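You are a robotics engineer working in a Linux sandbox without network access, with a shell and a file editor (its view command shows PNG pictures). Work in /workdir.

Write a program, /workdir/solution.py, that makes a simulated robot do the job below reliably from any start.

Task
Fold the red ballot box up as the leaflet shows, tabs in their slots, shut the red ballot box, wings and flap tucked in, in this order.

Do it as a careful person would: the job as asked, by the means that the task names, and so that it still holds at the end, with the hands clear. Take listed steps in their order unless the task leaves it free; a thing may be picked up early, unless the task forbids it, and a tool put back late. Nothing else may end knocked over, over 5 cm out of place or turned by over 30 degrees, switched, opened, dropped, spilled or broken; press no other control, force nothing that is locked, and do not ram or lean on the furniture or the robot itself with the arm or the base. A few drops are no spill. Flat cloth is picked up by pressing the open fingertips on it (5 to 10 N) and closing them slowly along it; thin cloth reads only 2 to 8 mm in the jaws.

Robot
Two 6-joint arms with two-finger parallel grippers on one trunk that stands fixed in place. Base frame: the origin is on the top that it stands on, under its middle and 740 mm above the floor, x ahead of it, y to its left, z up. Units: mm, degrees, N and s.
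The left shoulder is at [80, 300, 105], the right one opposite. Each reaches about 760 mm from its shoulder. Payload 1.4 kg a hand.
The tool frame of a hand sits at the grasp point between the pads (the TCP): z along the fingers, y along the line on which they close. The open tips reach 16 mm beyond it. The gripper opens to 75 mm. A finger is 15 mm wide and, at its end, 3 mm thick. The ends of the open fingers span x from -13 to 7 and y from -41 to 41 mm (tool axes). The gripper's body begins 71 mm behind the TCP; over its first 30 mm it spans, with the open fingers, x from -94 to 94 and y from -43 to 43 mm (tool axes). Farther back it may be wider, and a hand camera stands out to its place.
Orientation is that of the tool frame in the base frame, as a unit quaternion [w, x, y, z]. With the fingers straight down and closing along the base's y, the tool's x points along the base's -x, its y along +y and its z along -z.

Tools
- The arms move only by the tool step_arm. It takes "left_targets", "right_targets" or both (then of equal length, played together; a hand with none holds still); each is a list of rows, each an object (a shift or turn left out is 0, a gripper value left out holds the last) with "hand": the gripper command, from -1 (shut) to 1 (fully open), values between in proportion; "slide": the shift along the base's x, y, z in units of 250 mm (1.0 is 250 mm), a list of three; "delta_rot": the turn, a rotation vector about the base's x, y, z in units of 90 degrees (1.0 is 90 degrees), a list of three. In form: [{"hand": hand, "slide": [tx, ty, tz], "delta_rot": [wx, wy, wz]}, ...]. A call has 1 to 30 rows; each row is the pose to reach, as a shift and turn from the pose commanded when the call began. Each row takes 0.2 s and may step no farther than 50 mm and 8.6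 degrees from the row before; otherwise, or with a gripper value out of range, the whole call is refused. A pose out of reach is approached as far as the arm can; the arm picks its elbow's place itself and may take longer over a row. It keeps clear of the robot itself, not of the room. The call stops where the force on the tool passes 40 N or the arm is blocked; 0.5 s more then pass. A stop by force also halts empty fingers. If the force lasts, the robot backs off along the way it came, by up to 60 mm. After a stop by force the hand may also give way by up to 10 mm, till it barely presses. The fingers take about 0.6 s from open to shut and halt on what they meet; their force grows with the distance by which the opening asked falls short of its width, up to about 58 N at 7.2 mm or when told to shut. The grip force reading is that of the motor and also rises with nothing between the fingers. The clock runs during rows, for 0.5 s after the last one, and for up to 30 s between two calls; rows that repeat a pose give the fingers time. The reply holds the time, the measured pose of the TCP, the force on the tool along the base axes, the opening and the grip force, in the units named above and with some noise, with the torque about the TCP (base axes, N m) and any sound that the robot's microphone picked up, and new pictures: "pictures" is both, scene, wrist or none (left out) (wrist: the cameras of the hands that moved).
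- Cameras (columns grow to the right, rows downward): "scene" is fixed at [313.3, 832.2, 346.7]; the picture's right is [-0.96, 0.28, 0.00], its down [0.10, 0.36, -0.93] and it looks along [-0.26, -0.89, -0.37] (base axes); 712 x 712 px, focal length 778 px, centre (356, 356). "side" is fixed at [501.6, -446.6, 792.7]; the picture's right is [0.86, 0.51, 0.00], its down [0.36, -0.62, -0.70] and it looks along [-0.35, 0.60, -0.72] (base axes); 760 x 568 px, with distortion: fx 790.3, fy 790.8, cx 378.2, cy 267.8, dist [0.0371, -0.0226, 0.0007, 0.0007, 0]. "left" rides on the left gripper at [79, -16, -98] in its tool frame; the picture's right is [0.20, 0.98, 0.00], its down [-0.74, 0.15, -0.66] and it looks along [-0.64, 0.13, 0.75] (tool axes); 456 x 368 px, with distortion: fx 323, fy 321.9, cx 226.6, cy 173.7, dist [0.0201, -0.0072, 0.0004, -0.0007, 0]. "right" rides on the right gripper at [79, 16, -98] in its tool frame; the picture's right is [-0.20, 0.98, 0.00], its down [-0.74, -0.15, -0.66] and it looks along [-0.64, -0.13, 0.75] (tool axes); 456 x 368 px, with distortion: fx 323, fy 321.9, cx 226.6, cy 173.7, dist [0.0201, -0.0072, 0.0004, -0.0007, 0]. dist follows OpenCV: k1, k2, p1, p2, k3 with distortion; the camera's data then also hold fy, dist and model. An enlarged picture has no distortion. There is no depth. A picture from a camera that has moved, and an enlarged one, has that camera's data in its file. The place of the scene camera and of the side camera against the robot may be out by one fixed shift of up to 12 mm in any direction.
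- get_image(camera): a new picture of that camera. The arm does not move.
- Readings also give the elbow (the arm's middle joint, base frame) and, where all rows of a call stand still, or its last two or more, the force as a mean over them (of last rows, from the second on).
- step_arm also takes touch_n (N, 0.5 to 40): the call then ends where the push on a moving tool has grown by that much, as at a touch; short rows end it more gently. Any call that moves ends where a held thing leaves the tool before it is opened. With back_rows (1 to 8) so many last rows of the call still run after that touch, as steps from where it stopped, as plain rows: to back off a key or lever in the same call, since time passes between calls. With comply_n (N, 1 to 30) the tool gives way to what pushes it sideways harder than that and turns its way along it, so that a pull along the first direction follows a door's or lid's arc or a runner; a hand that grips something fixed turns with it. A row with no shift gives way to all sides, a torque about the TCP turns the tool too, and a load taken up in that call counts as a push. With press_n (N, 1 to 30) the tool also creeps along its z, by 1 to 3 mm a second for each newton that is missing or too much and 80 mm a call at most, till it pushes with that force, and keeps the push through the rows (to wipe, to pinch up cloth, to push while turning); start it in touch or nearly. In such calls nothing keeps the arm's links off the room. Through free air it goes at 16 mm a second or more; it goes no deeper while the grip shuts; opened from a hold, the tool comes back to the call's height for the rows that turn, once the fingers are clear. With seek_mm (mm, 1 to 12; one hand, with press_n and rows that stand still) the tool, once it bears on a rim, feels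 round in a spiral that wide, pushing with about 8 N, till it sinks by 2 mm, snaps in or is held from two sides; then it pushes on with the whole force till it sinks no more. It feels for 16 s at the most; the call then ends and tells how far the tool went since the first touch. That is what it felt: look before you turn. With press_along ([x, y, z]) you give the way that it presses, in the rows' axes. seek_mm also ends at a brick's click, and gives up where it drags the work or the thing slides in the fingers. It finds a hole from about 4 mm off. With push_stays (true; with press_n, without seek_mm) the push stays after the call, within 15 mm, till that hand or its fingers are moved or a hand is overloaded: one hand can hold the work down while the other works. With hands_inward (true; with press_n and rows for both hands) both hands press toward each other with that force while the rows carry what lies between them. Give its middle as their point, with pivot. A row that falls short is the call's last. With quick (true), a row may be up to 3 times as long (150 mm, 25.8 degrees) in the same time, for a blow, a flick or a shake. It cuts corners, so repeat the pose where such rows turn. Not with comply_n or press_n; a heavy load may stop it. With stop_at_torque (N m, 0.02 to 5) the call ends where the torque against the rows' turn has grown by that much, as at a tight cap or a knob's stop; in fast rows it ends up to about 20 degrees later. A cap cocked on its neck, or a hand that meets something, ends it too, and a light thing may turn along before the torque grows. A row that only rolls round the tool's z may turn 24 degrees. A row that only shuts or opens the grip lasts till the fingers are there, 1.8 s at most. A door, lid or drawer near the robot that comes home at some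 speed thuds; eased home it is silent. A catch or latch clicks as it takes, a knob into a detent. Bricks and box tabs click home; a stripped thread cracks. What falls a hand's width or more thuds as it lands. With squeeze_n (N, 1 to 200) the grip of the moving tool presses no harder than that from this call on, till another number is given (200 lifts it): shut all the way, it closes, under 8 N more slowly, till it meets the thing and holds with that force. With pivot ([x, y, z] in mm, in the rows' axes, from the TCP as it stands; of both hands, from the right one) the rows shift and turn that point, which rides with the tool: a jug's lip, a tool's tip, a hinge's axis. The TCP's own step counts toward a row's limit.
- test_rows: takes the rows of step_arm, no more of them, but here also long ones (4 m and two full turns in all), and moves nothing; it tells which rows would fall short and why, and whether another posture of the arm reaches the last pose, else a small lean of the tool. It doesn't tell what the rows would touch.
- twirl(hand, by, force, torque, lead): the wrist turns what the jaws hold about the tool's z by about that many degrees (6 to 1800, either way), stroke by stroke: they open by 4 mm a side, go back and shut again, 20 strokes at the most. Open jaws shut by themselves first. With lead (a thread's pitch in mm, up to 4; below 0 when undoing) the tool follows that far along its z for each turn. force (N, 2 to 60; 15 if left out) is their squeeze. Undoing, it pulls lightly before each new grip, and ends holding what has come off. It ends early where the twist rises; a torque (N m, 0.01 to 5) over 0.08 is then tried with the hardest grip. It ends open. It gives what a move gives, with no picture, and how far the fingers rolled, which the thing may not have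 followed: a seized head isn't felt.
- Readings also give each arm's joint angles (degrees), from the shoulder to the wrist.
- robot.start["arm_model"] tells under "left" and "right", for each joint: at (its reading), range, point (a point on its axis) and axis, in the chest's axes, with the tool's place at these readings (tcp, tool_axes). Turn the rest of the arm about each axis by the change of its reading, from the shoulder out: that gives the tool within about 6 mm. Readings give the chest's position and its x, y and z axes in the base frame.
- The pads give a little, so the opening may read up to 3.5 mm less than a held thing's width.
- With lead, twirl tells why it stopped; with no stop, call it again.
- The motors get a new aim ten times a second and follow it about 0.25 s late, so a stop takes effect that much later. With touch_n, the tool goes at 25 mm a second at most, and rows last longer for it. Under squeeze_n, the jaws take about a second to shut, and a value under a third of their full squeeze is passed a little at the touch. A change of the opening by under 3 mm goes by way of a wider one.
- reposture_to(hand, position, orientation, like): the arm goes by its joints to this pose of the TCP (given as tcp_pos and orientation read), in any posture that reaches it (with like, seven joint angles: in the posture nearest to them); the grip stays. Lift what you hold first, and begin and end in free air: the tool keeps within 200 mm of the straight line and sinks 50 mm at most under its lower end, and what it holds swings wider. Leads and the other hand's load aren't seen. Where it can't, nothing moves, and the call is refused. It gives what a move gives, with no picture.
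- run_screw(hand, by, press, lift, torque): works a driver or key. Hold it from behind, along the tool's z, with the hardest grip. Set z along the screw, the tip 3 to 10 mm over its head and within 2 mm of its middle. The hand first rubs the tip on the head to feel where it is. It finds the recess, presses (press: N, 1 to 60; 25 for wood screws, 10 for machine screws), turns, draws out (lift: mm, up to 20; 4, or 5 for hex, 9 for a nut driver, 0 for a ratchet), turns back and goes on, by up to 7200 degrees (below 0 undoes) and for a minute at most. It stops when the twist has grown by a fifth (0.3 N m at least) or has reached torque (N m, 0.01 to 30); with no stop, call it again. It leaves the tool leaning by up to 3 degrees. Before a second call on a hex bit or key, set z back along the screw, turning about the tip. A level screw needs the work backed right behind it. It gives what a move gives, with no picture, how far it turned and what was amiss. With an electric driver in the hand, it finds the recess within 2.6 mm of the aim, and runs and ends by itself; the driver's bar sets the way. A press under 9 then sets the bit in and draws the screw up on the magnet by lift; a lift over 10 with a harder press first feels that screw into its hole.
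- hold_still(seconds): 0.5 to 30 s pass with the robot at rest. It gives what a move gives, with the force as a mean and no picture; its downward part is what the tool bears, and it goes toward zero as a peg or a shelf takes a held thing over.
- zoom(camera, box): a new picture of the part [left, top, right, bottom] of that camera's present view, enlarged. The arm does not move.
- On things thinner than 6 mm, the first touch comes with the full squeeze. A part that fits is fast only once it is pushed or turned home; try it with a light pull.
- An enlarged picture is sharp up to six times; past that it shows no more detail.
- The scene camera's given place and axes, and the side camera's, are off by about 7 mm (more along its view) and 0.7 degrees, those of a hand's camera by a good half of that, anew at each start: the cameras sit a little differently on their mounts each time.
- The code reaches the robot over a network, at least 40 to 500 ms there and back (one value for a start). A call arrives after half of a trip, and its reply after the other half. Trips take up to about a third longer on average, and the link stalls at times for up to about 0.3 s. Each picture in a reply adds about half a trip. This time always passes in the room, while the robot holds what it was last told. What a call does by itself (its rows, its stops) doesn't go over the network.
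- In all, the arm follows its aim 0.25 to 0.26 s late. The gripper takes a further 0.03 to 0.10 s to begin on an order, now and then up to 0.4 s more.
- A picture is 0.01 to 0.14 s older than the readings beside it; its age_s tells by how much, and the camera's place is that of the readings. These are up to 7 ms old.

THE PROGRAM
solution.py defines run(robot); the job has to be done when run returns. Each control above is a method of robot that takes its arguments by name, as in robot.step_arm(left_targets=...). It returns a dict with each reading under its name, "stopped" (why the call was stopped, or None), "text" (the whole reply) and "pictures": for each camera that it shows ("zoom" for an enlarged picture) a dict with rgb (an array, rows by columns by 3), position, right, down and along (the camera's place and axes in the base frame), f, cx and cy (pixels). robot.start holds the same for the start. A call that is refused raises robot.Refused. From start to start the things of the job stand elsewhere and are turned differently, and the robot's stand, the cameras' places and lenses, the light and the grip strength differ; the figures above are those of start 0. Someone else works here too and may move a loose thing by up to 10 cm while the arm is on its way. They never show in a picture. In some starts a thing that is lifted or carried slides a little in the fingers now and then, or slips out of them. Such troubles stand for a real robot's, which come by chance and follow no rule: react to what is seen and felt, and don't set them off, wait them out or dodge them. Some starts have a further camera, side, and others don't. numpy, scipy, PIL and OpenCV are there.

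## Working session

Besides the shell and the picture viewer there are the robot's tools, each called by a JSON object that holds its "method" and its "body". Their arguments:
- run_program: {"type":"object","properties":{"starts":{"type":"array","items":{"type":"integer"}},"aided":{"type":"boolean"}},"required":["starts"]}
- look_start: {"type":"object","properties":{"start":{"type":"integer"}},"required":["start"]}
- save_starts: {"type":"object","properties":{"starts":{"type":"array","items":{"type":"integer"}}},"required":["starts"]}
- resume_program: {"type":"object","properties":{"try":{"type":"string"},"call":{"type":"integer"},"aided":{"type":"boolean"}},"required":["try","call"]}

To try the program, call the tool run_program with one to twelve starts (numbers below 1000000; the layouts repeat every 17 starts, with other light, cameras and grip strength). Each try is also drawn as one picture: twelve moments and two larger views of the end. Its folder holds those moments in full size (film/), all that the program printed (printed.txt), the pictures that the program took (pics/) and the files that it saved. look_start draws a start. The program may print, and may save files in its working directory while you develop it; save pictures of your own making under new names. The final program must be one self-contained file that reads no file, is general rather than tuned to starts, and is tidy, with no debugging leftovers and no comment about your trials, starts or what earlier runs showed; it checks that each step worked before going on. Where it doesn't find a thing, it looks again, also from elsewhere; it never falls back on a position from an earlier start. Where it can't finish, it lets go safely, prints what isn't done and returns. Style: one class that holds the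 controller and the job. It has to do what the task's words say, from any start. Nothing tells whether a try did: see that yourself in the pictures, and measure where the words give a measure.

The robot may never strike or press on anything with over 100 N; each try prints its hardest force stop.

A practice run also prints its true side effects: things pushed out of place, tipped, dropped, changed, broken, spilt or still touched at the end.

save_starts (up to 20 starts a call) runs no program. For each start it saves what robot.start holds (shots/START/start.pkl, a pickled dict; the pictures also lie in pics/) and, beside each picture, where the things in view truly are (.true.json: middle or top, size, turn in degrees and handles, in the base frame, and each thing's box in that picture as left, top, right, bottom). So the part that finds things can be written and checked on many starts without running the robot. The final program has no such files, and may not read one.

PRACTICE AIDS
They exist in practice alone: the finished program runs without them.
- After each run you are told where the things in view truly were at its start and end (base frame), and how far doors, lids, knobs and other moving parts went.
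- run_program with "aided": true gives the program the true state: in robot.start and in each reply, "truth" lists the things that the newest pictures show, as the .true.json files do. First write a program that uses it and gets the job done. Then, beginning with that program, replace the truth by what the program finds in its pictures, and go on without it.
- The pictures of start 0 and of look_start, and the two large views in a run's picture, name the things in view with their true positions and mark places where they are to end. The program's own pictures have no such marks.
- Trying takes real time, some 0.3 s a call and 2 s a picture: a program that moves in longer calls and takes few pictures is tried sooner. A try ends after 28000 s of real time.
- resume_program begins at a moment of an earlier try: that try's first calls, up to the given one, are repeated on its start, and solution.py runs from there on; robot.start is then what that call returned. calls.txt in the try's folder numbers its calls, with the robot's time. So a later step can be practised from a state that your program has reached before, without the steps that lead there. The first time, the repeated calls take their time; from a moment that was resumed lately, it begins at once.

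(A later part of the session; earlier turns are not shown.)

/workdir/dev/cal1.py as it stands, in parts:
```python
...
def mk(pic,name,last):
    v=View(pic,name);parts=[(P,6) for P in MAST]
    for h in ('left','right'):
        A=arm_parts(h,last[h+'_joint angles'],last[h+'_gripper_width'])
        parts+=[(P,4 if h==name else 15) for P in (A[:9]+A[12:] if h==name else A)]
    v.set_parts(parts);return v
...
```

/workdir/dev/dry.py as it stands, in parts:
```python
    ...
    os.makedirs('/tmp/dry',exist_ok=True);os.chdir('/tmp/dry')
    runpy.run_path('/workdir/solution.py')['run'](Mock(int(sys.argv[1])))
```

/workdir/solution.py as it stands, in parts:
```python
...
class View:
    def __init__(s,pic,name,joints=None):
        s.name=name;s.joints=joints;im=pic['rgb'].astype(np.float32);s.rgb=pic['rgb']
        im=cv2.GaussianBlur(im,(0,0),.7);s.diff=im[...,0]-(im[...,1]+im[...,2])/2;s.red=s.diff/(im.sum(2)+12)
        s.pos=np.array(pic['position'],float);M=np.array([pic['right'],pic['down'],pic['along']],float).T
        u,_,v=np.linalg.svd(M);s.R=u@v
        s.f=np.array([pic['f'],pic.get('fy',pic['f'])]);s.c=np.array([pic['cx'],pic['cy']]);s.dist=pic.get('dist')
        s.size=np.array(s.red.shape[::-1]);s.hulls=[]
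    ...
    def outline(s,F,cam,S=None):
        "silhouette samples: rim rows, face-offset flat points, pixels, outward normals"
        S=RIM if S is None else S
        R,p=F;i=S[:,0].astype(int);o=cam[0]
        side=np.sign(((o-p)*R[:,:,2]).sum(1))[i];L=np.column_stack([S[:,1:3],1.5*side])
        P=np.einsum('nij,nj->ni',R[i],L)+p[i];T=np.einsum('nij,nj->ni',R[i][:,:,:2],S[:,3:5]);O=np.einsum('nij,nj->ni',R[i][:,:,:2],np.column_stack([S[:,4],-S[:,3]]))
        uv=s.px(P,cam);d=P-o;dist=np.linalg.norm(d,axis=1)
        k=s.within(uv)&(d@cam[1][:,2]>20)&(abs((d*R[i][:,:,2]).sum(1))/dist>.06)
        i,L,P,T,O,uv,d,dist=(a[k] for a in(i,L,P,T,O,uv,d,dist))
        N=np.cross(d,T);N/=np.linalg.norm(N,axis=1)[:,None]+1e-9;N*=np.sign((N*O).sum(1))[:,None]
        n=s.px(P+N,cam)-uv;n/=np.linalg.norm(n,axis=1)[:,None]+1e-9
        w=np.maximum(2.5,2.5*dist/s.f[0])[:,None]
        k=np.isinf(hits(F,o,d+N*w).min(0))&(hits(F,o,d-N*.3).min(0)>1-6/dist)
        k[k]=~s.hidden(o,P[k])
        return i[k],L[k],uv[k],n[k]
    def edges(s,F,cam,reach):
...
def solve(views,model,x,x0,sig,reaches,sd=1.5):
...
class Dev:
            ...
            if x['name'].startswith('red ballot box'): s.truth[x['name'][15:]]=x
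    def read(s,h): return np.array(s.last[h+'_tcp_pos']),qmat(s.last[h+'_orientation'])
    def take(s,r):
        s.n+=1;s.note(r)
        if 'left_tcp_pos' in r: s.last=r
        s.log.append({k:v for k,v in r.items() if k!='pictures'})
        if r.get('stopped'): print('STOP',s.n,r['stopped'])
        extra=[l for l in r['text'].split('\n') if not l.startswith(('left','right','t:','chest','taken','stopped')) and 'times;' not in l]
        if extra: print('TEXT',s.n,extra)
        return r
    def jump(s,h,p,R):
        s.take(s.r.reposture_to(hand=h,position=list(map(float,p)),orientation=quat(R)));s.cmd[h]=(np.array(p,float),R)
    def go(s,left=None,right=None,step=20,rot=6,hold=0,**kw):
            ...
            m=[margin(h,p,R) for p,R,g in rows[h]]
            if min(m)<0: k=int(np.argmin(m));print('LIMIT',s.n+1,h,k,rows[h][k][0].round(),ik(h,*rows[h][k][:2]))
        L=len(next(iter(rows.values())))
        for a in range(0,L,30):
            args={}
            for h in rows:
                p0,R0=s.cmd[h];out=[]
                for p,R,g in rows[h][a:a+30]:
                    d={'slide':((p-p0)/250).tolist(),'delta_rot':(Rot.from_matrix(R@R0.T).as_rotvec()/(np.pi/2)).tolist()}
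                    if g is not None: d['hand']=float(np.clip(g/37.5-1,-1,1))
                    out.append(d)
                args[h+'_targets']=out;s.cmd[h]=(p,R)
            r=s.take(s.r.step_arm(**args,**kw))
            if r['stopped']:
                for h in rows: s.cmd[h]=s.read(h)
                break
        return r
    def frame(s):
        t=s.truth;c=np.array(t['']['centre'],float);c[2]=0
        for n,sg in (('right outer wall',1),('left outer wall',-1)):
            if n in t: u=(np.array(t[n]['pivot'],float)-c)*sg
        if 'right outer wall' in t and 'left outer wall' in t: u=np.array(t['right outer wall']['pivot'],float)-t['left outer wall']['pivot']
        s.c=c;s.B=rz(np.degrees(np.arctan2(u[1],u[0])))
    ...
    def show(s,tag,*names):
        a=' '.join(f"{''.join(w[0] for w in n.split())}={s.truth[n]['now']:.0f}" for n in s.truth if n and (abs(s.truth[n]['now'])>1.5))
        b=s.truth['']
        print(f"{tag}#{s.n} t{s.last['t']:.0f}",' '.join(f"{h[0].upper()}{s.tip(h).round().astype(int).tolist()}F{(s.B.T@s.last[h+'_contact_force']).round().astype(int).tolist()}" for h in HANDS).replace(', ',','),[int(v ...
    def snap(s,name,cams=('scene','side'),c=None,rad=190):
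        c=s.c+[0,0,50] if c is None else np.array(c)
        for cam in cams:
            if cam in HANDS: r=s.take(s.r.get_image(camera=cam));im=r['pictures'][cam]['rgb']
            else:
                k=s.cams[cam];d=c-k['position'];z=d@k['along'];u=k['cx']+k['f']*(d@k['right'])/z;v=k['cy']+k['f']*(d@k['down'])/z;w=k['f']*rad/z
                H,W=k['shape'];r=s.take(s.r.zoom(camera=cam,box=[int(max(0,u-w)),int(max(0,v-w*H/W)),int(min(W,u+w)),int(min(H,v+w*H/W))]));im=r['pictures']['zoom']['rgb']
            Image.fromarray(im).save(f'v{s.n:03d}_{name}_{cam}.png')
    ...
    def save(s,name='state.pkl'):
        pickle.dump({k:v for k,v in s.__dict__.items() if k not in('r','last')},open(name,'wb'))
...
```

```bash
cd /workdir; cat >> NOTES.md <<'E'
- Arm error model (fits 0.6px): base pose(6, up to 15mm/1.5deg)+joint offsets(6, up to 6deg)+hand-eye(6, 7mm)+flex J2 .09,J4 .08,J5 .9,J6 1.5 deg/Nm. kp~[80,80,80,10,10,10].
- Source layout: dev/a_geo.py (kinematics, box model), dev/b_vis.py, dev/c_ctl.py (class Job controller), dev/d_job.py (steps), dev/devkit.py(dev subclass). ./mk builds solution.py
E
cat > dev/a_geo.py <<'E'
from types import SimpleNamespace

import cv2
import numpy as np
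from scipy.spatial import ConvexHull
from scipy.spatial.transform import Rotation

# ---------------------------------------------------------------- rotations

def turn(x=0.0, y=0.0, z=0.0):
    """Rotation matrix of a rotation vector in degrees."""
    size = (x * x + y * y + z * z) ** 0.5
    if size < 1e-9:
        return np.eye(3)
    k = np.array([[0, -z, y], [z, 0, -x], [-y, x, 0]]) / size
    return np.eye(3) + np.sin(np.radians(size)) * k + (1 - np.cos(np.radians(size))) * k @ k


def turn_of(matrix):
    return Rotation.from_matrix(matrix).as_rotvec(degrees=True)


def unit(v):
    v = np.asarray(v, float)
    return v / np.linalg.norm(v)


def axes(z, x):
    """Axes with the given z, and x as near to the given one as can be."""
    z = unit(z)
    x = unit(x - z * (z @ x))
    return np.column_stack([x, np.cross(z, x), z])


def sind(a):
    return np.sin(np.radians(a))


def cosd(a):
    return np.cos(np.radians(a))

# ---------------------------------------------------------------- the arms
# A tool pose is (place of the middle of the fingertips, axes).

HANDS = ("left", "right")
SIGN = {"left": 1, "right": -1}
OTHER = {"left": "right", "right": "left"}
SHOULDER = {h: np.array([60.0, 300.0 * SIGN[h], 105.0]) for h in HANDS}
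LOW = np.array([-148, -88, 2, -88, 2, -118.0])
HIGH = np.array([173, 118, 175, 88, 178, 118.0])
DOWN = np.diag([-1.0, 1.0, -1.0])
TIP = 16.0                                                  # fingertips beyond the TCP
GIVE = np.degrees(1 / np.array([80, 80, 80, 10, 10, 10.0]))  # servo, degrees per N m
FLEX = np.array([0.09, 0.09, 0.08, 0.9, 1.3, 0.9])           # behind the motors, degrees per N m


def chain(hand, q):
    """Tool pose, a point on each joint's axis, and those axes."""
    s = SIGN[hand]
    r = turn(z=-s * q[0])
    p1 = SHOULDER[hand] + 20 * r[:, 0]
    side = r[:, 1]
    p2 = p1 + r @ turn(y=q[1]) @ [0, 0, 264]
    p3 = p2 + r @ turn(y=q[1] + q[2] - 90) @ [245, 0, 60]
    r = r @ turn(y=q[1] + q[2] + q[3] - 180)
    p4, ahead = p3 - 73.9 * r[:, 2], r[:, 0]
    r = r @ turn(x=s * (q[4] - 90)) @ turn(z=s * q[5])
    return ((p4 + r @ [-44, 0, -166.4 - TIP], r @ DOWN), np.array([SHOULDER[hand], p1, p2, p3, p4, p4]),
            np.array([[0, 0, -s], side, side, side, s * ahead, s * r[:, 2]]))


def joints_for(hand, pose):
    """Joint angles for a tool pose; out of reach, those of the stretched arm."""
    s, (p, r) = SIGN[hand], pose
    wrist = p - (166.4 + TIP) * r[:, 2] - 44 * r[:, 0] - SHOULDER[hand]
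    azimuth = np.degrees(np.arctan2(wrist[1], wrist[0]))
    m = turn(z=-azimuth) @ r @ DOWN
    pitch, yaw, roll = np.degrees([np.arctan2(m[0, 2], m[2, 2]), -np.arcsin(np.clip(m[1, 2], -1, 1)),
                                   np.arctan2(m[1, 0], m[1, 1])])
    out, up = np.hypot(*wrist[:2]) - 20 + 73.9 * sind(pitch), wrist[2] + 73.9 * cosd(pitch)
    fore = np.hypot(245, 60)
    bend = np.arccos(np.clip((out ** 2 + up ** 2 - 264 ** 2 - fore ** 2) / (2 * 264 * fore), -1, 1))
    shoulder = np.degrees(np.arctan2(out, up) - np.arctan2(fore * np.sin(bend), 264 + fore * np.cos(bend)))
    elbow = np.degrees(bend + np.arctan2(60, 245))
    return np.array([-s * azimuth, shoulder, elbow, (pitch - shoulder - elbow) % 360 - 180, 90 + s * yaw, s * roll])


def joint_room(q):
    return min((q - LOW).min(), (HIGH - q).min(), q[2] - 20)


def torques(hand, q, force):
    """Joint torques (N m) of a force at the fingertips."""
    (p, _), points, lines = chain(hand, q)
    return (np.cross(p - points, force) * lines).sum(1) / 1000


def sag(hand, q):
    """How far the arm's own weight bends each joint."""
    (p, r), pts, lines = chain(hand, q)
    where = np.array([(pts[1] + pts[2]) / 2, (pts[2] + pts[3]) / 2,
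                      (pts[3] + pts[4]) / 2 + 30 * SIGN[hand] * lines[4], pts[4] + 20 * r[:, 2],
                      p + r @ [-40, 0, -116]])
    weight = 9.81 * np.array([1.47, 0.98, 0.47, 0.4, 0.55])
    load = np.zeros(6)
    for j in range(1, 6):
        lever = weight[j - 1:] @ (where[j - 1:] - pts[j])
        load[j] = (lever[0] * lines[j, 1] - lever[1] * lines[j, 0]) / 1000
    return FLEX * load


def true_pose(hand, q, error, bent=None):
    """Where the tool is at motor angles q; error: stand shift, stand turn, joint offsets."""
    p, r = chain(hand, q + error[6:12] + (sag(hand, q) if bent is None else bent))[0]
    stand = turn(*error[3:6])
    return SHOULDER[hand] + error[:3] + stand @ (p - SHOULDER[hand]), stand @ r


def motor_angles(hand, pose, error):
    """The inverse of true_pose."""
    stand = turn(*error[3:6]).T
    q = joints_for(hand, (SHOULDER[hand] + stand @ (pose[0] - SHOULDER[hand] - error[:3]), stand @ pose[1]))
    return q - error[6:12] - sag(hand, q - error[6:12])


def block(xs, ys, zs):
    return np.array([[x, y, z] for x in xs for y in ys for z in zs], float)


# One finger, from its tip back: (z, how far it reaches toward -x, thickness).
FINGER = [(0, -6, 2), (-20, -23, 5.5), (-50, -50, 17), (-68, -88, 26), (-87, -92, 26)]
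FINGER_BLOCKS = [np.vstack([block((x, 7), (0, t), (z,)) for z, x, t in pair]) for pair in zip(FINGER, FINGER[1:])]
PALM = block((-94, 12), (-48, 48), (-87, -117))
FINGER_HULLS = [ConvexHull(b).equations for b in FINGER_BLOCKS]
PALM_HULL = ConvexHull(PALM).equations
MAST = [((0, 0, 5), (0, 0, 35), 52), ((0, 0, 50), (0, 0, 85), 38), ((0, 0, 80), (-170, 0, 650), 22)]


def arm_rods(hand, q, error):
    """The arm behind the palm as rods (end, end, radius)."""
    (p, r), pts, lines = chain(hand, q + error[6:12])
    side, ahead, y = lines[1], SIGN[hand] * lines[4], -16 * SIGN[hand]
    knee = pts[2] + turn(*(side * -63)) @ unit(pts[3] - pts[2]) * 60
    rods = [(pts[0] - [0, 0, 100], pts[0], 42), (pts[1] - 15 * side, pts[1] + 15 * side, 46), (pts[1], pts[2], 42),
            (pts[2] - 20 * side, pts[2] + 20 * side, 50), (pts[2], knee, 50), (knee, pts[3], 38),
            (pts[3] - 12 * side, pts[3] + 12 * side, 42), (pts[3], pts[4], 38), (pts[4], pts[4] + 75 * ahead, 40),
            (p + r @ [-44, 0, -125], pts[4], 32), (p + r @ [-20, 0, -141], p + r @ [80, y, -124], 7),
            (p + r @ [85, y, -121], p + r @ [87, y, -123], 19)]
    stand = turn(*error[3:6])
    return [(*(SHOULDER[hand] + error[:3] + stand @ (e - SHOULDER[hand]) for e in (a, b)), size) for a, b, size in rods]


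def rod_distance(a0, a1, b0, b1):
    """Distance between segments; the arguments broadcast."""
    u, v, w = a1 - a0, b1 - b0, a0 - b0
    uu, vv, uv, uw, vw = ((m * n).sum(-1) for m, n in ((u, u), (v, v), (u, v), (u, w), (v, w)))
    s = np.clip((uv * vw - vv * uw) / (uu * vv - uv * uv + 1e-9), 0, 1)
    t = np.clip((uv * s + vw) / (vv + 1e-9), 0, 1)
    s = np.clip((uv * t - uw) / (uu + 1e-9), 0, 1)
    return np.linalg.norm(w + s[..., None] * u - t[..., None] * v, axis=-1)

# ---------------------------------------------------------------- the box
# Box axes: x along the floor, y toward the lid, z up. Panels are given as they lie in the flat blank:
# (parent, point on the crease, direction of the crease, outline).

def both_halves(half):
    return half + [(-x, y) for x, y in half[::-1]]


def make_panels():
    ear = [(95, 59.7), (143, 59.7), (146.5, 63), (146.5, 101.5), (122, 115), (95, 117)]
    wing = [(87, 122), (96, 123), (106, 127.5), (116, 136), (126, 148), (134, 159), (141, 170), (141, 203), (87, 222)]
    flap = [(82.7, 228.7), (82.7, 266), (81.2, 273.7), (76.8, 280.1), (70.4, 284.5), (62.7, 286)]
    panels = {"floor": (None, (0, 0), (1, 0), both_halves([(98.1, -56.5), (98.1, 56.5)])),
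              "front": ("floor", (0, -56.5), (-1, 0), both_halves([(95, -119.3), (95, -56.5)])),
              "back": ("floor", (0, 56.5), (1, 0), both_halves([(95, 56.5), (95, 119.6)])),
              "lid": ("back", (0, 119.6), (1, 0), both_halves([(87.5, 119.6), (87.5, 228.7)])),
              "flap": ("lid", (0, 228.7), (1, 0), both_halves(flap))}
    for s, end in ((1, "+"), (-1, "-")):
        for name, parent, crease, outline in (
                ("front ear", "front", 95, [(x, -y) for x, y in ear]), ("back ear", "back", 95, ear),
                ("outer", "floor", 98.1, [(98.1, -57.8), (161.2, -57.8), (161.2, 57.8), (98.1, 57.8)]),
                ("top", "outer" + end, 161.2, [(161.2, -53.7), (168, -53.7), (168, 53.7), (161.2, 53.7)]),
                ("inner", "top" + end, 168, [(168, -53.7), (228.3, -51), (228.3, 51), (168, 53.7)]),
                ("wing", "lid", 87, wing)):
            panels[name + end] = (parent, (s * crease, 0), (0, -s), [(s * x, y) for x, y in outline])
    return panels


PANELS = make_panels()
NAMES = list(PANELS)
INDEX = {name: i for i, name in enumerate(NAMES)}
HOLES = {"floor": [[(a * 88.8, b * 18), (a * 93.6, b * 18), (a * 93.6, b * 41.5), (a * 88.8, b * 41.5)]
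                   for a in (1, -1) for b in (1, -1)],
         "lid": [both_halves([(45, 154.5), (45, 162.5)])],
         "front": [[(10 * cosd(a), 10 * sind(a) - 119.3) for a in range(0, 181, 30)]]}
HALF = 1.5  # half the card's thickness


def anticlockwise(outline):
    p = np.array(outline, float)
    q = np.roll(p, -1, 0)
    return p if (p[:, 0] * q[:, 1] - p[:, 1] * q[:, 0]).sum() > 0 else p[::-1]


def half_planes(outline):
    p = anticlockwise(outline)
    e = np.roll(p, -1, 0) - p
    n = np.column_stack([e[:, 1], -e[:, 0]]) / np.linalg.norm(e, axis=1)[:, None]
    return n.T, (n * p).sum(1)


BORDERS = [half_planes(PANELS[name][3]) for name in NAMES]
HOLE_BORDERS = [[half_planes(hole) for hole in HOLES.get(name, [])] for name in NAMES]


def on_panel(i, xy):
    normals, offsets = BORDERS[i]
    inside = (xy @ normals < offsets).all(1)
    for normals, offsets in HOLE_BORDERS[i]:
        inside &= ~(xy @ normals < offsets).all(1)
    return inside


def rim_samples(step):
    """Rows of (panel, x, y, direction x, direction y) along all edges."""
    rows = []
    for i, name in enumerate(NAMES):
        for ring in [anticlockwise(PANELS[name][3])] + [anticlockwise(h)[::-1] for h in HOLES.get(name, [])]:
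            for a, b in zip(ring, np.roll(ring, -1, 0)):
                t, count = unit(b - a), max(1, round(np.linalg.norm(b - a) / step))
                for p in a + np.outer((np.arange(count) + 0.5) / count, b - a):
                    at_tab = abs(p[0]) > 228 and 17 < abs(p[1]) < 43
                    if not at_tab and on_panel(i, (p + [-t[1] / 2, t[0] / 2])[None])[0]:
                        rows.append([i, *p, *t])
    return np.array(rows)


RIM = rim_samples(4)
# The state of the box: x, y, z, yaw, tilt about its x and y, then the angle of every crease.
STATE = {name: i for i, name in enumerate(["x", "y", "z", "yaw", "tilt x", "tilt y"] + NAMES[1:])}


def panel_frames(state):
    """For each panel the turn and shift that take the flat blank to the base frame."""
    r, p = np.empty((len(NAMES), 3, 3)), np.empty((len(NAMES), 3))
    r[0], p[0] = turn(z=state[3]) @ turn(state[4], state[5]), state[:3] + [0, 0, HALF]
    for i, name in enumerate(NAMES[1:], 1):
        parent, (x, y), (dx, dy), _ = PANELS[name]
        j, fold = INDEX[parent], turn(dx * state[5 + i], dy * state[5 + i])
        r[i], p[i] = r[j] @ fold, p[j] + r[j] @ ([x, y, 0] - fold @ [x, y, 0])
    return r, p


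def first_hit(frames, origin, rays):
    """How far along each ray the card is met; infinite where it is not."""
    nearest = np.full(len(rays), np.inf)
    for i, (r, p) in enumerate(zip(*frames)):
        o, d = (origin - p) @ r, rays @ r
        t = (np.sign(o[2]) * HALF - o[2]) / np.where(abs(d[:, 2]) < 1e-9, 1e-9, d[:, 2])
        met = (t > 0) & (t < nearest) & on_panel(i, o[:2] + t[:, None] * d[:, :2])
        nearest[met] = t[met]
    return nearest


def card_distance(frames, points, names=NAMES):
    """Distance of each point from the named panels."""
    nearest = np.full(len(points), np.inf)
    for i in map(INDEX.get, names):
        flat = (points - frames[1][i]) @ frames[0][i]
        beside = (flat[:, :2] @ BORDERS[i][0] - BORDERS[i][1]).max(1)
        nearest = np.minimum(nearest, np.hypot(beside.clip(0), (abs(flat[:, 2]) - HALF).clip(0)))
    return nearest

E
cat > dev/b_vis.py <<'E'
# ---------------------------------------------------------------- pictures
# A camera pose is (place, axes with the columns right, down, along).

RED = 0.2  # share of red above which a pixel is card


def make_view(picture, camera):
    image = cv2.GaussianBlur(picture["rgb"].astype(np.float32), (0, 0), 0.7)
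    excess = image[..., 0] - (image[..., 1] + image[..., 2]) / 2
    u, _, v = np.linalg.svd(np.array([picture["right"], picture["down"], picture["along"]], float).T)
    return SimpleNamespace(
        camera=camera, rgb=picture["rgb"], excess=excess, red=excess / (image.sum(2) + 12),
        given=(np.array(picture["position"], float), u @ v), size=np.array(excess.shape[::-1]),
        focal=np.array([picture["f"], picture.get("fy", picture["f"])]),
        centre=np.array([picture["cx"], picture["cy"]]) - 0.5, lens=picture.get("dist"), rods=[], hands=[])


def project(view, pose, points):
    local = (points - pose[0]) @ pose[1]
    x, y = (np.clip(local[..., k] / np.maximum(local[..., 2], 1e-3), -1.6, 1.6) for k in (0, 1))
    if view.lens is not None:
        k1, k2, p1, p2 = view.lens[:4]
        rr = x * x + y * y
        grow = 1 + k1 * rr + k2 * rr * rr
        x, y = (x * grow + 2 * p1 * x * y + p2 * (rr + 2 * x * x), y * grow + p1 * (rr + 2 * y * y) + 2 * p2 * x * y)
    return np.stack([x, y], -1) * view.focal + view.centre


def sample(image, pixels):
    return cv2.remap(image, pixels[..., 0].astype(np.float32), pixels[..., 1].astype(np.float32),
                     cv2.INTER_LINEAR, borderMode=cv2.BORDER_REPLICATE)


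def in_picture(view, pixels, margin=3):
    return ((pixels > margin) & (pixels < view.size - 1 - margin)).all(-1)


def behind_robot(view, origin, points):
    """Which points the robot hides from a camera at origin."""
    hidden = np.zeros(len(points), bool)
    for a, b, size in view.rods:
        hidden |= rod_distance(origin, points, np.asarray(a, float), np.asarray(b, float)) < size
    for (p, r), opening, margin in view.hands:
        o, d = (origin - p) @ r, (points - origin) @ r
        parts = [(PALM_HULL, o, d)] + [(hull, o * [1, s, 1] - [0, opening / 2, 0], d * [1, s, 1])
                                       for hull in FINGER_HULLS for s in (1, -1)]
        for hull, start, rays in parts:
            slope = rays @ hull[:, :3].T
            t = -(hull[:, :3] @ start + hull[:, 3] - margin) / np.where(abs(slope) < 1e-9, 1e-9, slope)
            hidden |= np.where(slope < 0, t, 0).max(1).clip(0) < np.where(slope >= 0, t, 1).min(1).clip(None, 1)
    return hidden


def silhouette(view, pose, frames, rim=RIM):
    """Visible samples of the card's outline: panel, flat point, pixel, outward normal."""
    r, p = frames
    panel, origin = rim[:, 0].astype(int), pose[0]
    facing = np.sign(((origin - p) * r[:, :, 2]).sum(1))[panel]
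    flat = np.column_stack([rim[:, 1:3], HALF * facing])
    points = np.einsum("nij,nj->ni", r[panel], flat) + p[panel]
    pixels, rays = project(view, pose, points), points - origin
    far = np.linalg.norm(rays, axis=1)
    keep = in_picture(view, pixels) & (rays @ pose[1][:, 2] > 20) & (abs((rays * r[panel, :, 2]).sum(1)) > 0.06 * far)
    rim, panel, facing, flat, points, pixels, rays, far = (
        a[keep] for a in (rim, panel, facing, flat, points, pixels, rays, far))
    outward = np.cross(rays, np.einsum("nij,nj->ni", r[panel, :, :2], rim[:, 3:5])) * facing[:, None]
    outward /= np.linalg.norm(outward, axis=1)[:, None] + 1e-9
    normals = project(view, pose, points + outward) - pixels
    normals /= np.linalg.norm(normals, axis=1)[:, None] + 1e-9
    keep = np.isinf(first_hit(frames, origin, rays + outward * (2.5 * np.maximum(1, far / view.focal[0]))[:, None]))
    keep[keep] = first_hit(frames, origin, (rays - 0.3 * outward)[keep]) > 1 - 6 / far[keep]
    keep[keep] = ~behind_robot(view, origin, points[keep])
    return panel[keep], flat[keep], pixels[keep], normals[keep]


def match_edges(view, pose, frames, reach):
    """Pairs the outline with steps from red to not red within reach pixels."""
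    panel, flat, pixels, normals = silhouette(view, pose, frames)
    found, offset = np.zeros(len(panel), bool), np.zeros(len(panel))
    if len(panel):
        t = np.arange(-reach - 3, reach + 3.01, 0.5)
        line = pixels[:, None] + normals[:, None] * t[None, :, None]
        excess, red, seen, t = sample(view.excess, line), sample(view.red, line), in_picture(view, line, 0), t[6:-6]
        step = excess[:, 4:-8] - excess[:, 8:-4]
        crossing = (red[:, :-12] > RED) & (red[:, 12:] < RED) & seen[:, :-12] & seen[:, 12:]
        score = np.where(crossing, step * np.exp(-0.5 * (t / reach) ** 2), 0)
        row, best = np.arange(len(panel)), score.argmax(1).clip(1, len(t) - 2)
        a, b, c = (step[row, best + k] for k in (-1, 0, 1))
        offset = t[best] + np.clip(0.25 * (a - c) / np.minimum(a - 2 * b + c, -1e-6), -0.5, 0.5)
        found = score[row, best] > 4
    return SimpleNamespace(panel=panel[found], flat=flat[found], normals=normals[found], sought=panel,
                           pixels=(pixels + normals * offset[:, None])[found])


def edge_errors(view, pose, frames, match):
    points = np.einsum("nij,nj->ni", frames[0][match.panel], match.flat) + frames[1][match.panel]
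    return ((project(view, pose, points) - match.pixels) * match.normals).sum(1)


def fit_edges(views, model, x, prior, spread, reaches, extra=None, before=None):
    """Robust least squares of x; model(x) gives (camera pose, panel frames) for each view."""
    x, free = np.array(x, float), np.flatnonzero(spread > 0)
    for reach in reaches:
        if before:
            before(x)
        matches = [match_edges(v, *m, reach) for v, m in zip(views, model(x))]

        def errors(y):
            return np.concatenate([edge_errors(v, *m, e) for v, m, e in zip(views, model(y), matches)]
                                  + [extra(y) if extra else []])

        base, count = errors(x), sum(len(m.panel) for m in matches)
        slope = np.column_stack([(errors(x + 0.02 * np.eye(len(x))[k]) - base) / 0.02 for k in free])
        change = np.zeros(len(free))
        for _ in range(6):
            weight = 0.4 / (1 + ((base + slope @ change) / max(1.0, reach / 3)) ** 2) ** 2
            weight[count:] = 1
            info = slope.T @ (slope * weight[:, None]) + np.diag(spread[free] ** -2.0)
            change = -np.linalg.solve(info, slope.T @ (weight * base) + (x - prior)[free] / spread[free] ** 2)
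        x[free] += change
    doubt = np.zeros(len(x))
    doubt[free] = np.sqrt(np.diag(np.linalg.inv(info)))
    left = np.split((base + slope @ change)[:count], np.cumsum([len(m.panel) for m in matches])[:-1])
    return SimpleNamespace(x=x, doubt=doubt, matches=matches, agree=[abs(e) < 2 for e in left],
                           share=[(abs(e) < 2).sum() / max(1, len(m.sought)) for e, m in zip(left, matches)])


def picture_shift(view, pose, frames, span):
    """The shift in the picture that lays the outline best on the rim of the red."""
    _, _, pixels, normals = silhouette(view, pose, frames)
    if not len(pixels):
        return np.zeros(2)
    card = cv2.GaussianBlur((view.red > RED).astype(np.float32), (0, 0), 3)
    steps = np.arange(-span, span + 1, 3)
    shifts = np.stack(np.meshgrid(steps, steps), -1).reshape(-1, 1, 2)
    score = (sample(card, pixels - 5 * normals + shifts) - sample(card, pixels + 5 * normals + shifts)).mean(1)
    return shifts[score.argmax(), 0]


def search_blank(views, poses, cell=4.0):
    """Place and yaw of the flat blank on the table, and how well it fits there."""
    xs, ys = np.arange(-500, 900, cell), np.arange(-800, 800, cell)
    points = np.stack([*np.meshgrid(xs, ys), np.full((len(ys), len(xs)), 2 * HALF)], -1)
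    votes = np.zeros(points.shape[:2], np.float32)
    for view, pose in zip(views, poses):
        pixels = project(view, pose, points)
        red, seen = sample(view.red, pixels) > RED, in_picture(view, pixels) & ((points - pose[0]) @ pose[1][:, 2] > 50)
        seen[seen & ~red] = ~behind_robot(view, pose[0], points[seen & ~red])
        votes += seen * np.where(red, 1, -1)
    votes, half, best = votes.clip(-1, 1), int(330 / cell), (-np.inf, None)
    for yaw in range(0, 360, 3):
        shape = np.zeros((2 * half + 1,) * 2, np.float32)
        for _, _, _, outline in PANELS.values():
            cv2.fillConvexPoly(shape, np.int32(16 * (np.array(outline) @ turn(z=yaw)[:2, :2].T / cell + half)), 1,
                               shift=4)
        score = cv2.matchTemplate(votes, (2 * shape - cv2.dilate(shape, np.ones((9, 9)))) / shape.sum(), cv2.TM_CCORR)
        row, column = np.unravel_index(score.argmax(), score.shape)
        if score.max() > best[0]:
            best = (float(score.max()), (xs[column + half], ys[row + half], yaw))
    return best


def finger_apex(view, guess, up):
    """Pixel of a dark fingertip in front of the red card, near a guess; None if it is not clear."""
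    steps = np.arange(-26, 26, 0.25)
    across = np.array([-up[1], up[0]])
    patch = sample(view.excess, guess - steps[:, None, None] * up + steps[None, :, None] * across)
    dark = (patch < 0.5 * np.percentile(patch, 70)).astype(np.uint8)
    _, labels = cv2.connectedComponents(dark)
    if not 0.03 < dark.mean() < 0.45 or not labels[-1].any():
        return None
    rows, columns = np.nonzero(labels == np.bincount(labels[-1][labels[-1] > 0]).argmax())
    end = columns[rows < rows.min() + 14]
    if rows.min() == 0 or np.ptp(end) > 70:
        return None
    return guess - steps[rows.min()] * up + (steps[0] + 0.25 * end.mean()) * across

E
cat > dev/c_ctl.py <<'E'

class Unfinished(Exception):
    """A step of the job could not be done."""


class BallotBoxJob:
    """Controller and job: calibrates on the blank, then folds the box step by step."""

    ARM_SPREAD = np.array([9, 9, 4, 0.6, 1.2, 0.3, 1.2, 1.2, 1.2, 2.5, 2, 4, 4, 4, 4, 0.6, 0.6, 0.6])
    CAMERA_SPREAD = np.array([8, 8, 8, 0.7, 0.7, 0.7])

    def __init__(self, robot):
        self.robot = robot
        self.reading = robot.start
        self.box = np.zeros(len(STATE))
        self.error = {h: np.zeros(18) for h in HANDS}    # stand, joint offsets, camera mount
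        self.mount, self.fixed = {}, {}
        self.sent = {h: self.read_pose(h) for h in HANDS}
        self.grip = {h: 75.0 for h in HANDS}
        self.load = {h: np.zeros(3) for h in HANDS}
        for name, picture in robot.start["pictures"].items():
            view = make_view(picture, name)
            if name in HANDS:
                p, r = chain(name, np.delete(robot.start["arm_model"][name]["at"], 2))[0]
                self.mount[name] = ((view.given[0] - p) @ r, r.T @ view.given[1])
            else:
                self.fixed[name], self.error[name] = view, np.zeros(6)

    # ------------------------------------------------------------ readings

    def call(self, control, **arguments):
        reply = getattr(self.robot, control)(**arguments)
        if "left_tcp_pos" in reply:
            self.reading = reply
        return reply

    def read_pose(self, hand):
        r = Rotation.from_quat(np.roll(self.reading[hand + "_orientation"], -1)).as_matrix()
        return self.reading[hand + "_tcp_pos"] + TIP * r[:, 2], r

    def joints(self, hand):
        return joints_for(hand, self.read_pose(hand))

    def pose(self, hand):
        """Where the tool truly is, bent by what it pushes with."""
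        q = self.joints(hand)
        return true_pose(hand, q, self.error[hand], sag(hand, q) - FLEX * torques(hand, q, self.load[hand]))

    def opening(self, hand):
        return self.reading[hand + "_gripper_width"]

    def force(self, hand):
        """The force on the tool along the box's axes."""
        return np.array(self.reading.get(hand + "_mean force", self.reading[hand + "_contact_force"])) @ self.box_axes()

    def box_axes(self):
        return turn(z=self.box[3])

    def to_base(self, point):
        return self.box_axes() @ point + [self.box[0], self.box[1], 0]

    def to_box(self, point):
        return (point - np.array([self.box[0], self.box[1], 0])) @ self.box_axes()

    def tip(self, hand):
        return self.to_box(self.pose(hand)[0])

    def angle(self, name):
        return self.box[STATE[name]]

    # ------------------------------------------------------------ motion

    def aim(self, tip, r, push=(0, 0, 0), grip=None):
        """A waypoint: fingertips, tool axes and the force to push with, all given in the box's axes."""
        b = self.box_axes()
        return SimpleNamespace(pose=(self.to_base(np.asarray(tip, float)), b @ r), push=b @ push, grip=grip)

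    def command(self, hand, aim):
        """The motor angles to ask for, so that the soft arm gets to an aim."""
        q = motor_angles(hand, aim.pose, self.error[hand])
        return q + (GIVE + FLEX) * torques(hand, q, aim.push)

    def move(self, step=25.0, hold=0, **ways):
        """Takes one or both hands through their waypoints, in step with each other."""
        ways = {h: w if isinstance(w, list) else [w] for h, w in ways.items()}
        self.drive({h: [(self.command(h, a), a.grip) for a in w] for h, w in ways.items()}, step, hold)
        for hand, way in ways.items():
            self.load[hand] = way[-1].push

    def drive(self, ways, step=25.0, hold=0):
        """Plays lists of (motor angles, opening), straight in joint space between them."""
        rows, now = {h: [] for h in ways}, {h: joints_for(h, self.sent[h]) for h in ways}
        for k in range(max(map(len, ways.values()))):
            goals = {h: (np.clip(w[min(k, len(w) - 1)][0], LOW + 1, HIGH - 1), w[min(k, len(w) - 1)][1])
                     for h, w in ways.items()}
            count = 1
            for hand, (q, _) in goals.items():
                poses = [chain(hand, now[hand] + (q - now[hand]) * t)[0] for t in np.linspace(0, 1, 5)]
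                for (p0, r0), (p1, r1) in zip(poses, poses[1:]):
                    count = max(count, int(4 * max(np.linalg.norm(p1 - p0) / step,
                                                   np.linalg.norm(turn_of(r1 @ r0.T)) / 7.5) + 0.999))
            for hand, (q, grip) in goals.items():
                self.grip[hand] = self.grip[hand] if grip is None else grip
                rows[hand] += [(chain(hand, now[hand] + (q - now[hand]) * (i + 1) / count)[0], self.grip[hand])
                               for i in range(count)]
                now[hand] = q
        rows = {h: r + r[-1:] * hold for h, r in rows.items()}
        for first in range(0, max(map(len, rows.values())), 30):
            targets = {}
            for hand, all_rows in rows.items():
                p0, r0 = self.sent[hand]
                targets[hand + "_targets"] = [
                    {"slide": ((p - TIP * r[:, 2] - p0 + TIP * r0[:, 2]) / 250).tolist(),
                     "delta_rot": (turn_of(r @ r0.T) / 90).tolist(), "hand": float(np.clip(grip / 37.5 - 1, -1, 1))}
                    for (p, r), grip in all_rows[first:first + 30]]
                self.sent[hand] = all_rows[first:first + 30][-1][0]
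            stopped = self.call("step_arm", **targets)["stopped"]
            if stopped:
                for hand in rows:
                    self.sent[hand] = self.read_pose(hand)
                raise Unfinished("the arm was stopped: " + stopped)

    def take_over(self, hand):
        """Sets the commanded pose to a known one, a little above where the hand is."""
        p, r = self.read_pose(hand)
        p = p + [-20, 0, 10]
        self.call("reposture_to", hand=hand, position=(p - TIP * r[:, 2]).tolist(),
                  orientation=np.roll(Rotation.from_matrix(r).as_quat(), 1).tolist())
        self.sent[hand] = (p, r)

    # ------------------------------------------------------------ looking

    def camera_pose(self, view, error=None):
        error = self.error[view.camera] if error is None else error
        if view.camera not in HANDS:
            return view.given[0] + error[:3], view.given[1] @ turn(*error[3:])
        p, r = true_pose(view.camera, view.joints[view.camera], error, view.bent)
        place, look = self.mount[view.camera]
        return p + r @ (place + error[12:15]), r @ look @ turn(*error[15:])

    def note_robot(self, view):
        """Stores with a view how the robot stood."""
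        view.joints = {h: self.joints(h) for h in HANDS}
        view.openings = {h: self.opening(h) for h in HANDS}
        if view.camera in HANDS:
            hand, (place, look) = view.camera, self.mount[view.camera]
            r = view.given[1] @ look.T
            q = view.joints[hand] = joints_for(hand, (view.given[0] - r @ place, r))
            view.bent = sag(hand, q) - FLEX * torques(hand, q, self.load[hand])
        self.mask_robot(view, self.error)
        return view

    def mask_robot(self, view, errors):
        view.rods, view.hands = list(MAST), []
        for hand, q in view.joints.items():
            own, margin = hand == view.camera, 7 if errors[hand].any() else 18
            view.hands.append((true_pose(hand, q, errors[hand], view.bent if own else None), view.openings[hand],
                               5 if own else margin))
            view.rods += [(a, b, size + margin - 3) for a, b, size in arm_rods(hand, q, errors[hand])[:9 if own else 12]]

    def picture(self, camera):
        """A new view; a fixed camera is zoomed in on the box."""
        if camera in HANDS:
            return self.note_robot(make_view(self.call("get_image", camera=camera)["pictures"][camera], camera))
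        whole, (r, p) = self.fixed[camera], panel_frames(self.box)
        panel = RIM[:, 0].astype(int)
        pixels = project(whole, self.camera_pose(whole), np.einsum("nij,nj->ni", r[panel, :, :2], RIM[:, 1:3]) + p[panel])
        middle = (pixels.min(0) + pixels.max(0)) / 2
        half = whole.size * np.clip((np.ptp(pixels, axis=0) / whole.size).max() * 0.65, 0.1, 0.5)
        middle = np.clip(middle, half, whole.size - half)
        box = [int(v) for v in (*(middle - half), *(middle + half))]
        return self.note_robot(make_view(self.call("zoom", camera=camera, box=box)["pictures"]["zoom"], camera))

    def spread(self, shift=0.0, yaw=0.0, tilt=0.0, **creases):
        spread = np.zeros(len(STATE))
        spread[:6] = shift, shift, tilt, yaw, tilt, tilt
        for name, value in creases.items():
            spread[STATE[name]] = value
        return spread

    def fit_box(self, views, spread, reaches=(14, 9, 5, 3, 3), start=None):
        """Fits the box's state to views; each hand camera may be off by a little."""
        poses, n = [self.camera_pose(v) for v in views], len(STATE)
        slack = [[0.25] * 2 if v.camera in HANDS else [0, 0] for v in views]

        def model(x):
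            frames = panel_frames(x[:n])
            return [((p, r @ turn(*x[n + 2 * k:n + 2 * k + 2])), frames) for k, (p, r) in enumerate(poses)]

        none = np.zeros(2 * len(views))
        fit = fit_edges(views, model, np.r_[self.box if start is None else start, none], np.r_[self.box, none],
                        np.r_[spread, np.ravel(slack)], reaches)
        fit.x = fit.x[:n]
        return fit

    # ------------------------------------------------------------ calibration

    def find_blank(self):
        views = [self.note_robot(make_view(self.call("get_image", camera=c)["pictures"][c], c)) for c in self.fixed]
        score, (x, y, yaw) = search_blank(views, [self.camera_pose(v) for v in views])
        self.box[:] = 0
        self.box[[0, 1, 3]] = x, y, yaw
        return score

    def survey_aims(self, hand):
        """Varied postures from which the hand's camera sees much of the blank."""
        s, frames, random = SIGN[hand], panel_frames(self.box), np.random.default_rng(0)
        view = make_view(self.robot.start["pictures"][hand], hand) if 0 else self.eye[hand]
        place, look = self.mount[hand]
        options = []
        for _ in range(1500):
            tip = self.to_base([random.uniform(-130, 130), random.uniform(-120, 100), random.uniform(50, 150)])
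            r = (turn(z=np.degrees(np.arctan2(tip[1] - 300 * s, tip[0] - 60))) @ turn(y=random.uniform(-45, 15))
                 @ turn(x=random.uniform(-45, 45)) @ turn(z=random.uniform(-100, 100)) @ DOWN)
            q = joints_for(hand, (tip, r))
            if joint_room(q) < 8 or s * tip[1] < -70 or not self.is_roomy(hand, q):
                continue
            view.rods, view.hands = MAST, [((tip, r), 0, 5)]
            pixels = silhouette(view, (tip + r @ place, r @ look), frames, RIM[::3])[2]
            if len(pixels) > 30:
                options.append((np.sqrt(len(pixels)) * np.linalg.det(np.cov(pixels.T)) ** 0.25, q))
            if len(options) >= 90:
                break
        options = [q for _, q in sorted(options, key=lambda o: -o[0])[:45]]
        chosen = options[:1]
        while len(chosen) < min(8, len(options)):
            chosen.append(max(options, key=lambda q: min(np.linalg.norm((q - c) * [2, 2, 2, 1.5, 1.5, 0.6])
                                                         for c in chosen)))
        return chosen[:1] + sorted(chosen[1:], key=lambda q: q[5])

    def is_roomy(self, hand, q):
        """Whether the uncalibrated hand stays over the blank, well above it and away from the mast."""
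        p, r = chain(hand, q)[0]
        points = np.vstack([PALM, [[95, 0, -125]]]) @ r.T + p
        return (points[:, 2].min() > 60 and np.hypot(*points[:, :2].T).min() > 95
                and self.to_box(points)[:, 1].max() < 230 and self.to_box(points)[:, 1].min() > -260)

    def calibrate(self):
        """Finds the errors of arms and cameras, and the blank's place, from pictures of the flat blank."""
        views = [self.picture(c) for c in self.fixed]
        self.adjust(views, [], (14, 9, 5, 3))
        apexes = []
        for hand in HANDS:
            home = joints_for(hand, self.sent[hand])
            for k, q in enumerate(self.survey_aims(hand)):
                self.drive({hand: [(q, 0)]}, 45, hold=2)
                views.append(self.picture(hand))
                self.add_view(views, k == 0)
            apexes += self.see_fingertips(hand, views)
            self.drive({hand: [(home, 0)]}, 45)
        return self.adjust(views, apexes, (5, 3, 3))

    def add_view(self, views, first):
        """Brings the newest hand view into the calibration of its arm."""
        view, frames = views[-1], panel_frames(self.box)
        hand, pose = view.camera, self.camera_pose(view)
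        du, dv = np.degrees(picture_shift(view, pose, frames, 54 if first else 36) / view.focal)

        def moved(x):
            return pose[0] + x[:3], pose[1] @ turn(*x[3:])

        def follow(x):
            p, r = moved(x)
            tool = r @ (self.mount[hand][1] @ turn(*self.error[hand][15:])).T
            k = HANDS.index(hand)
            view.hands[k] = ((p - tool @ (self.mount[hand][0] + self.error[hand][12:15]), tool), *view.hands[k][1:])

        fit = fit_edges([view], lambda x: [(moved(x), frames)], [0, 0, 0, dv, -du, 0], np.zeros(6),
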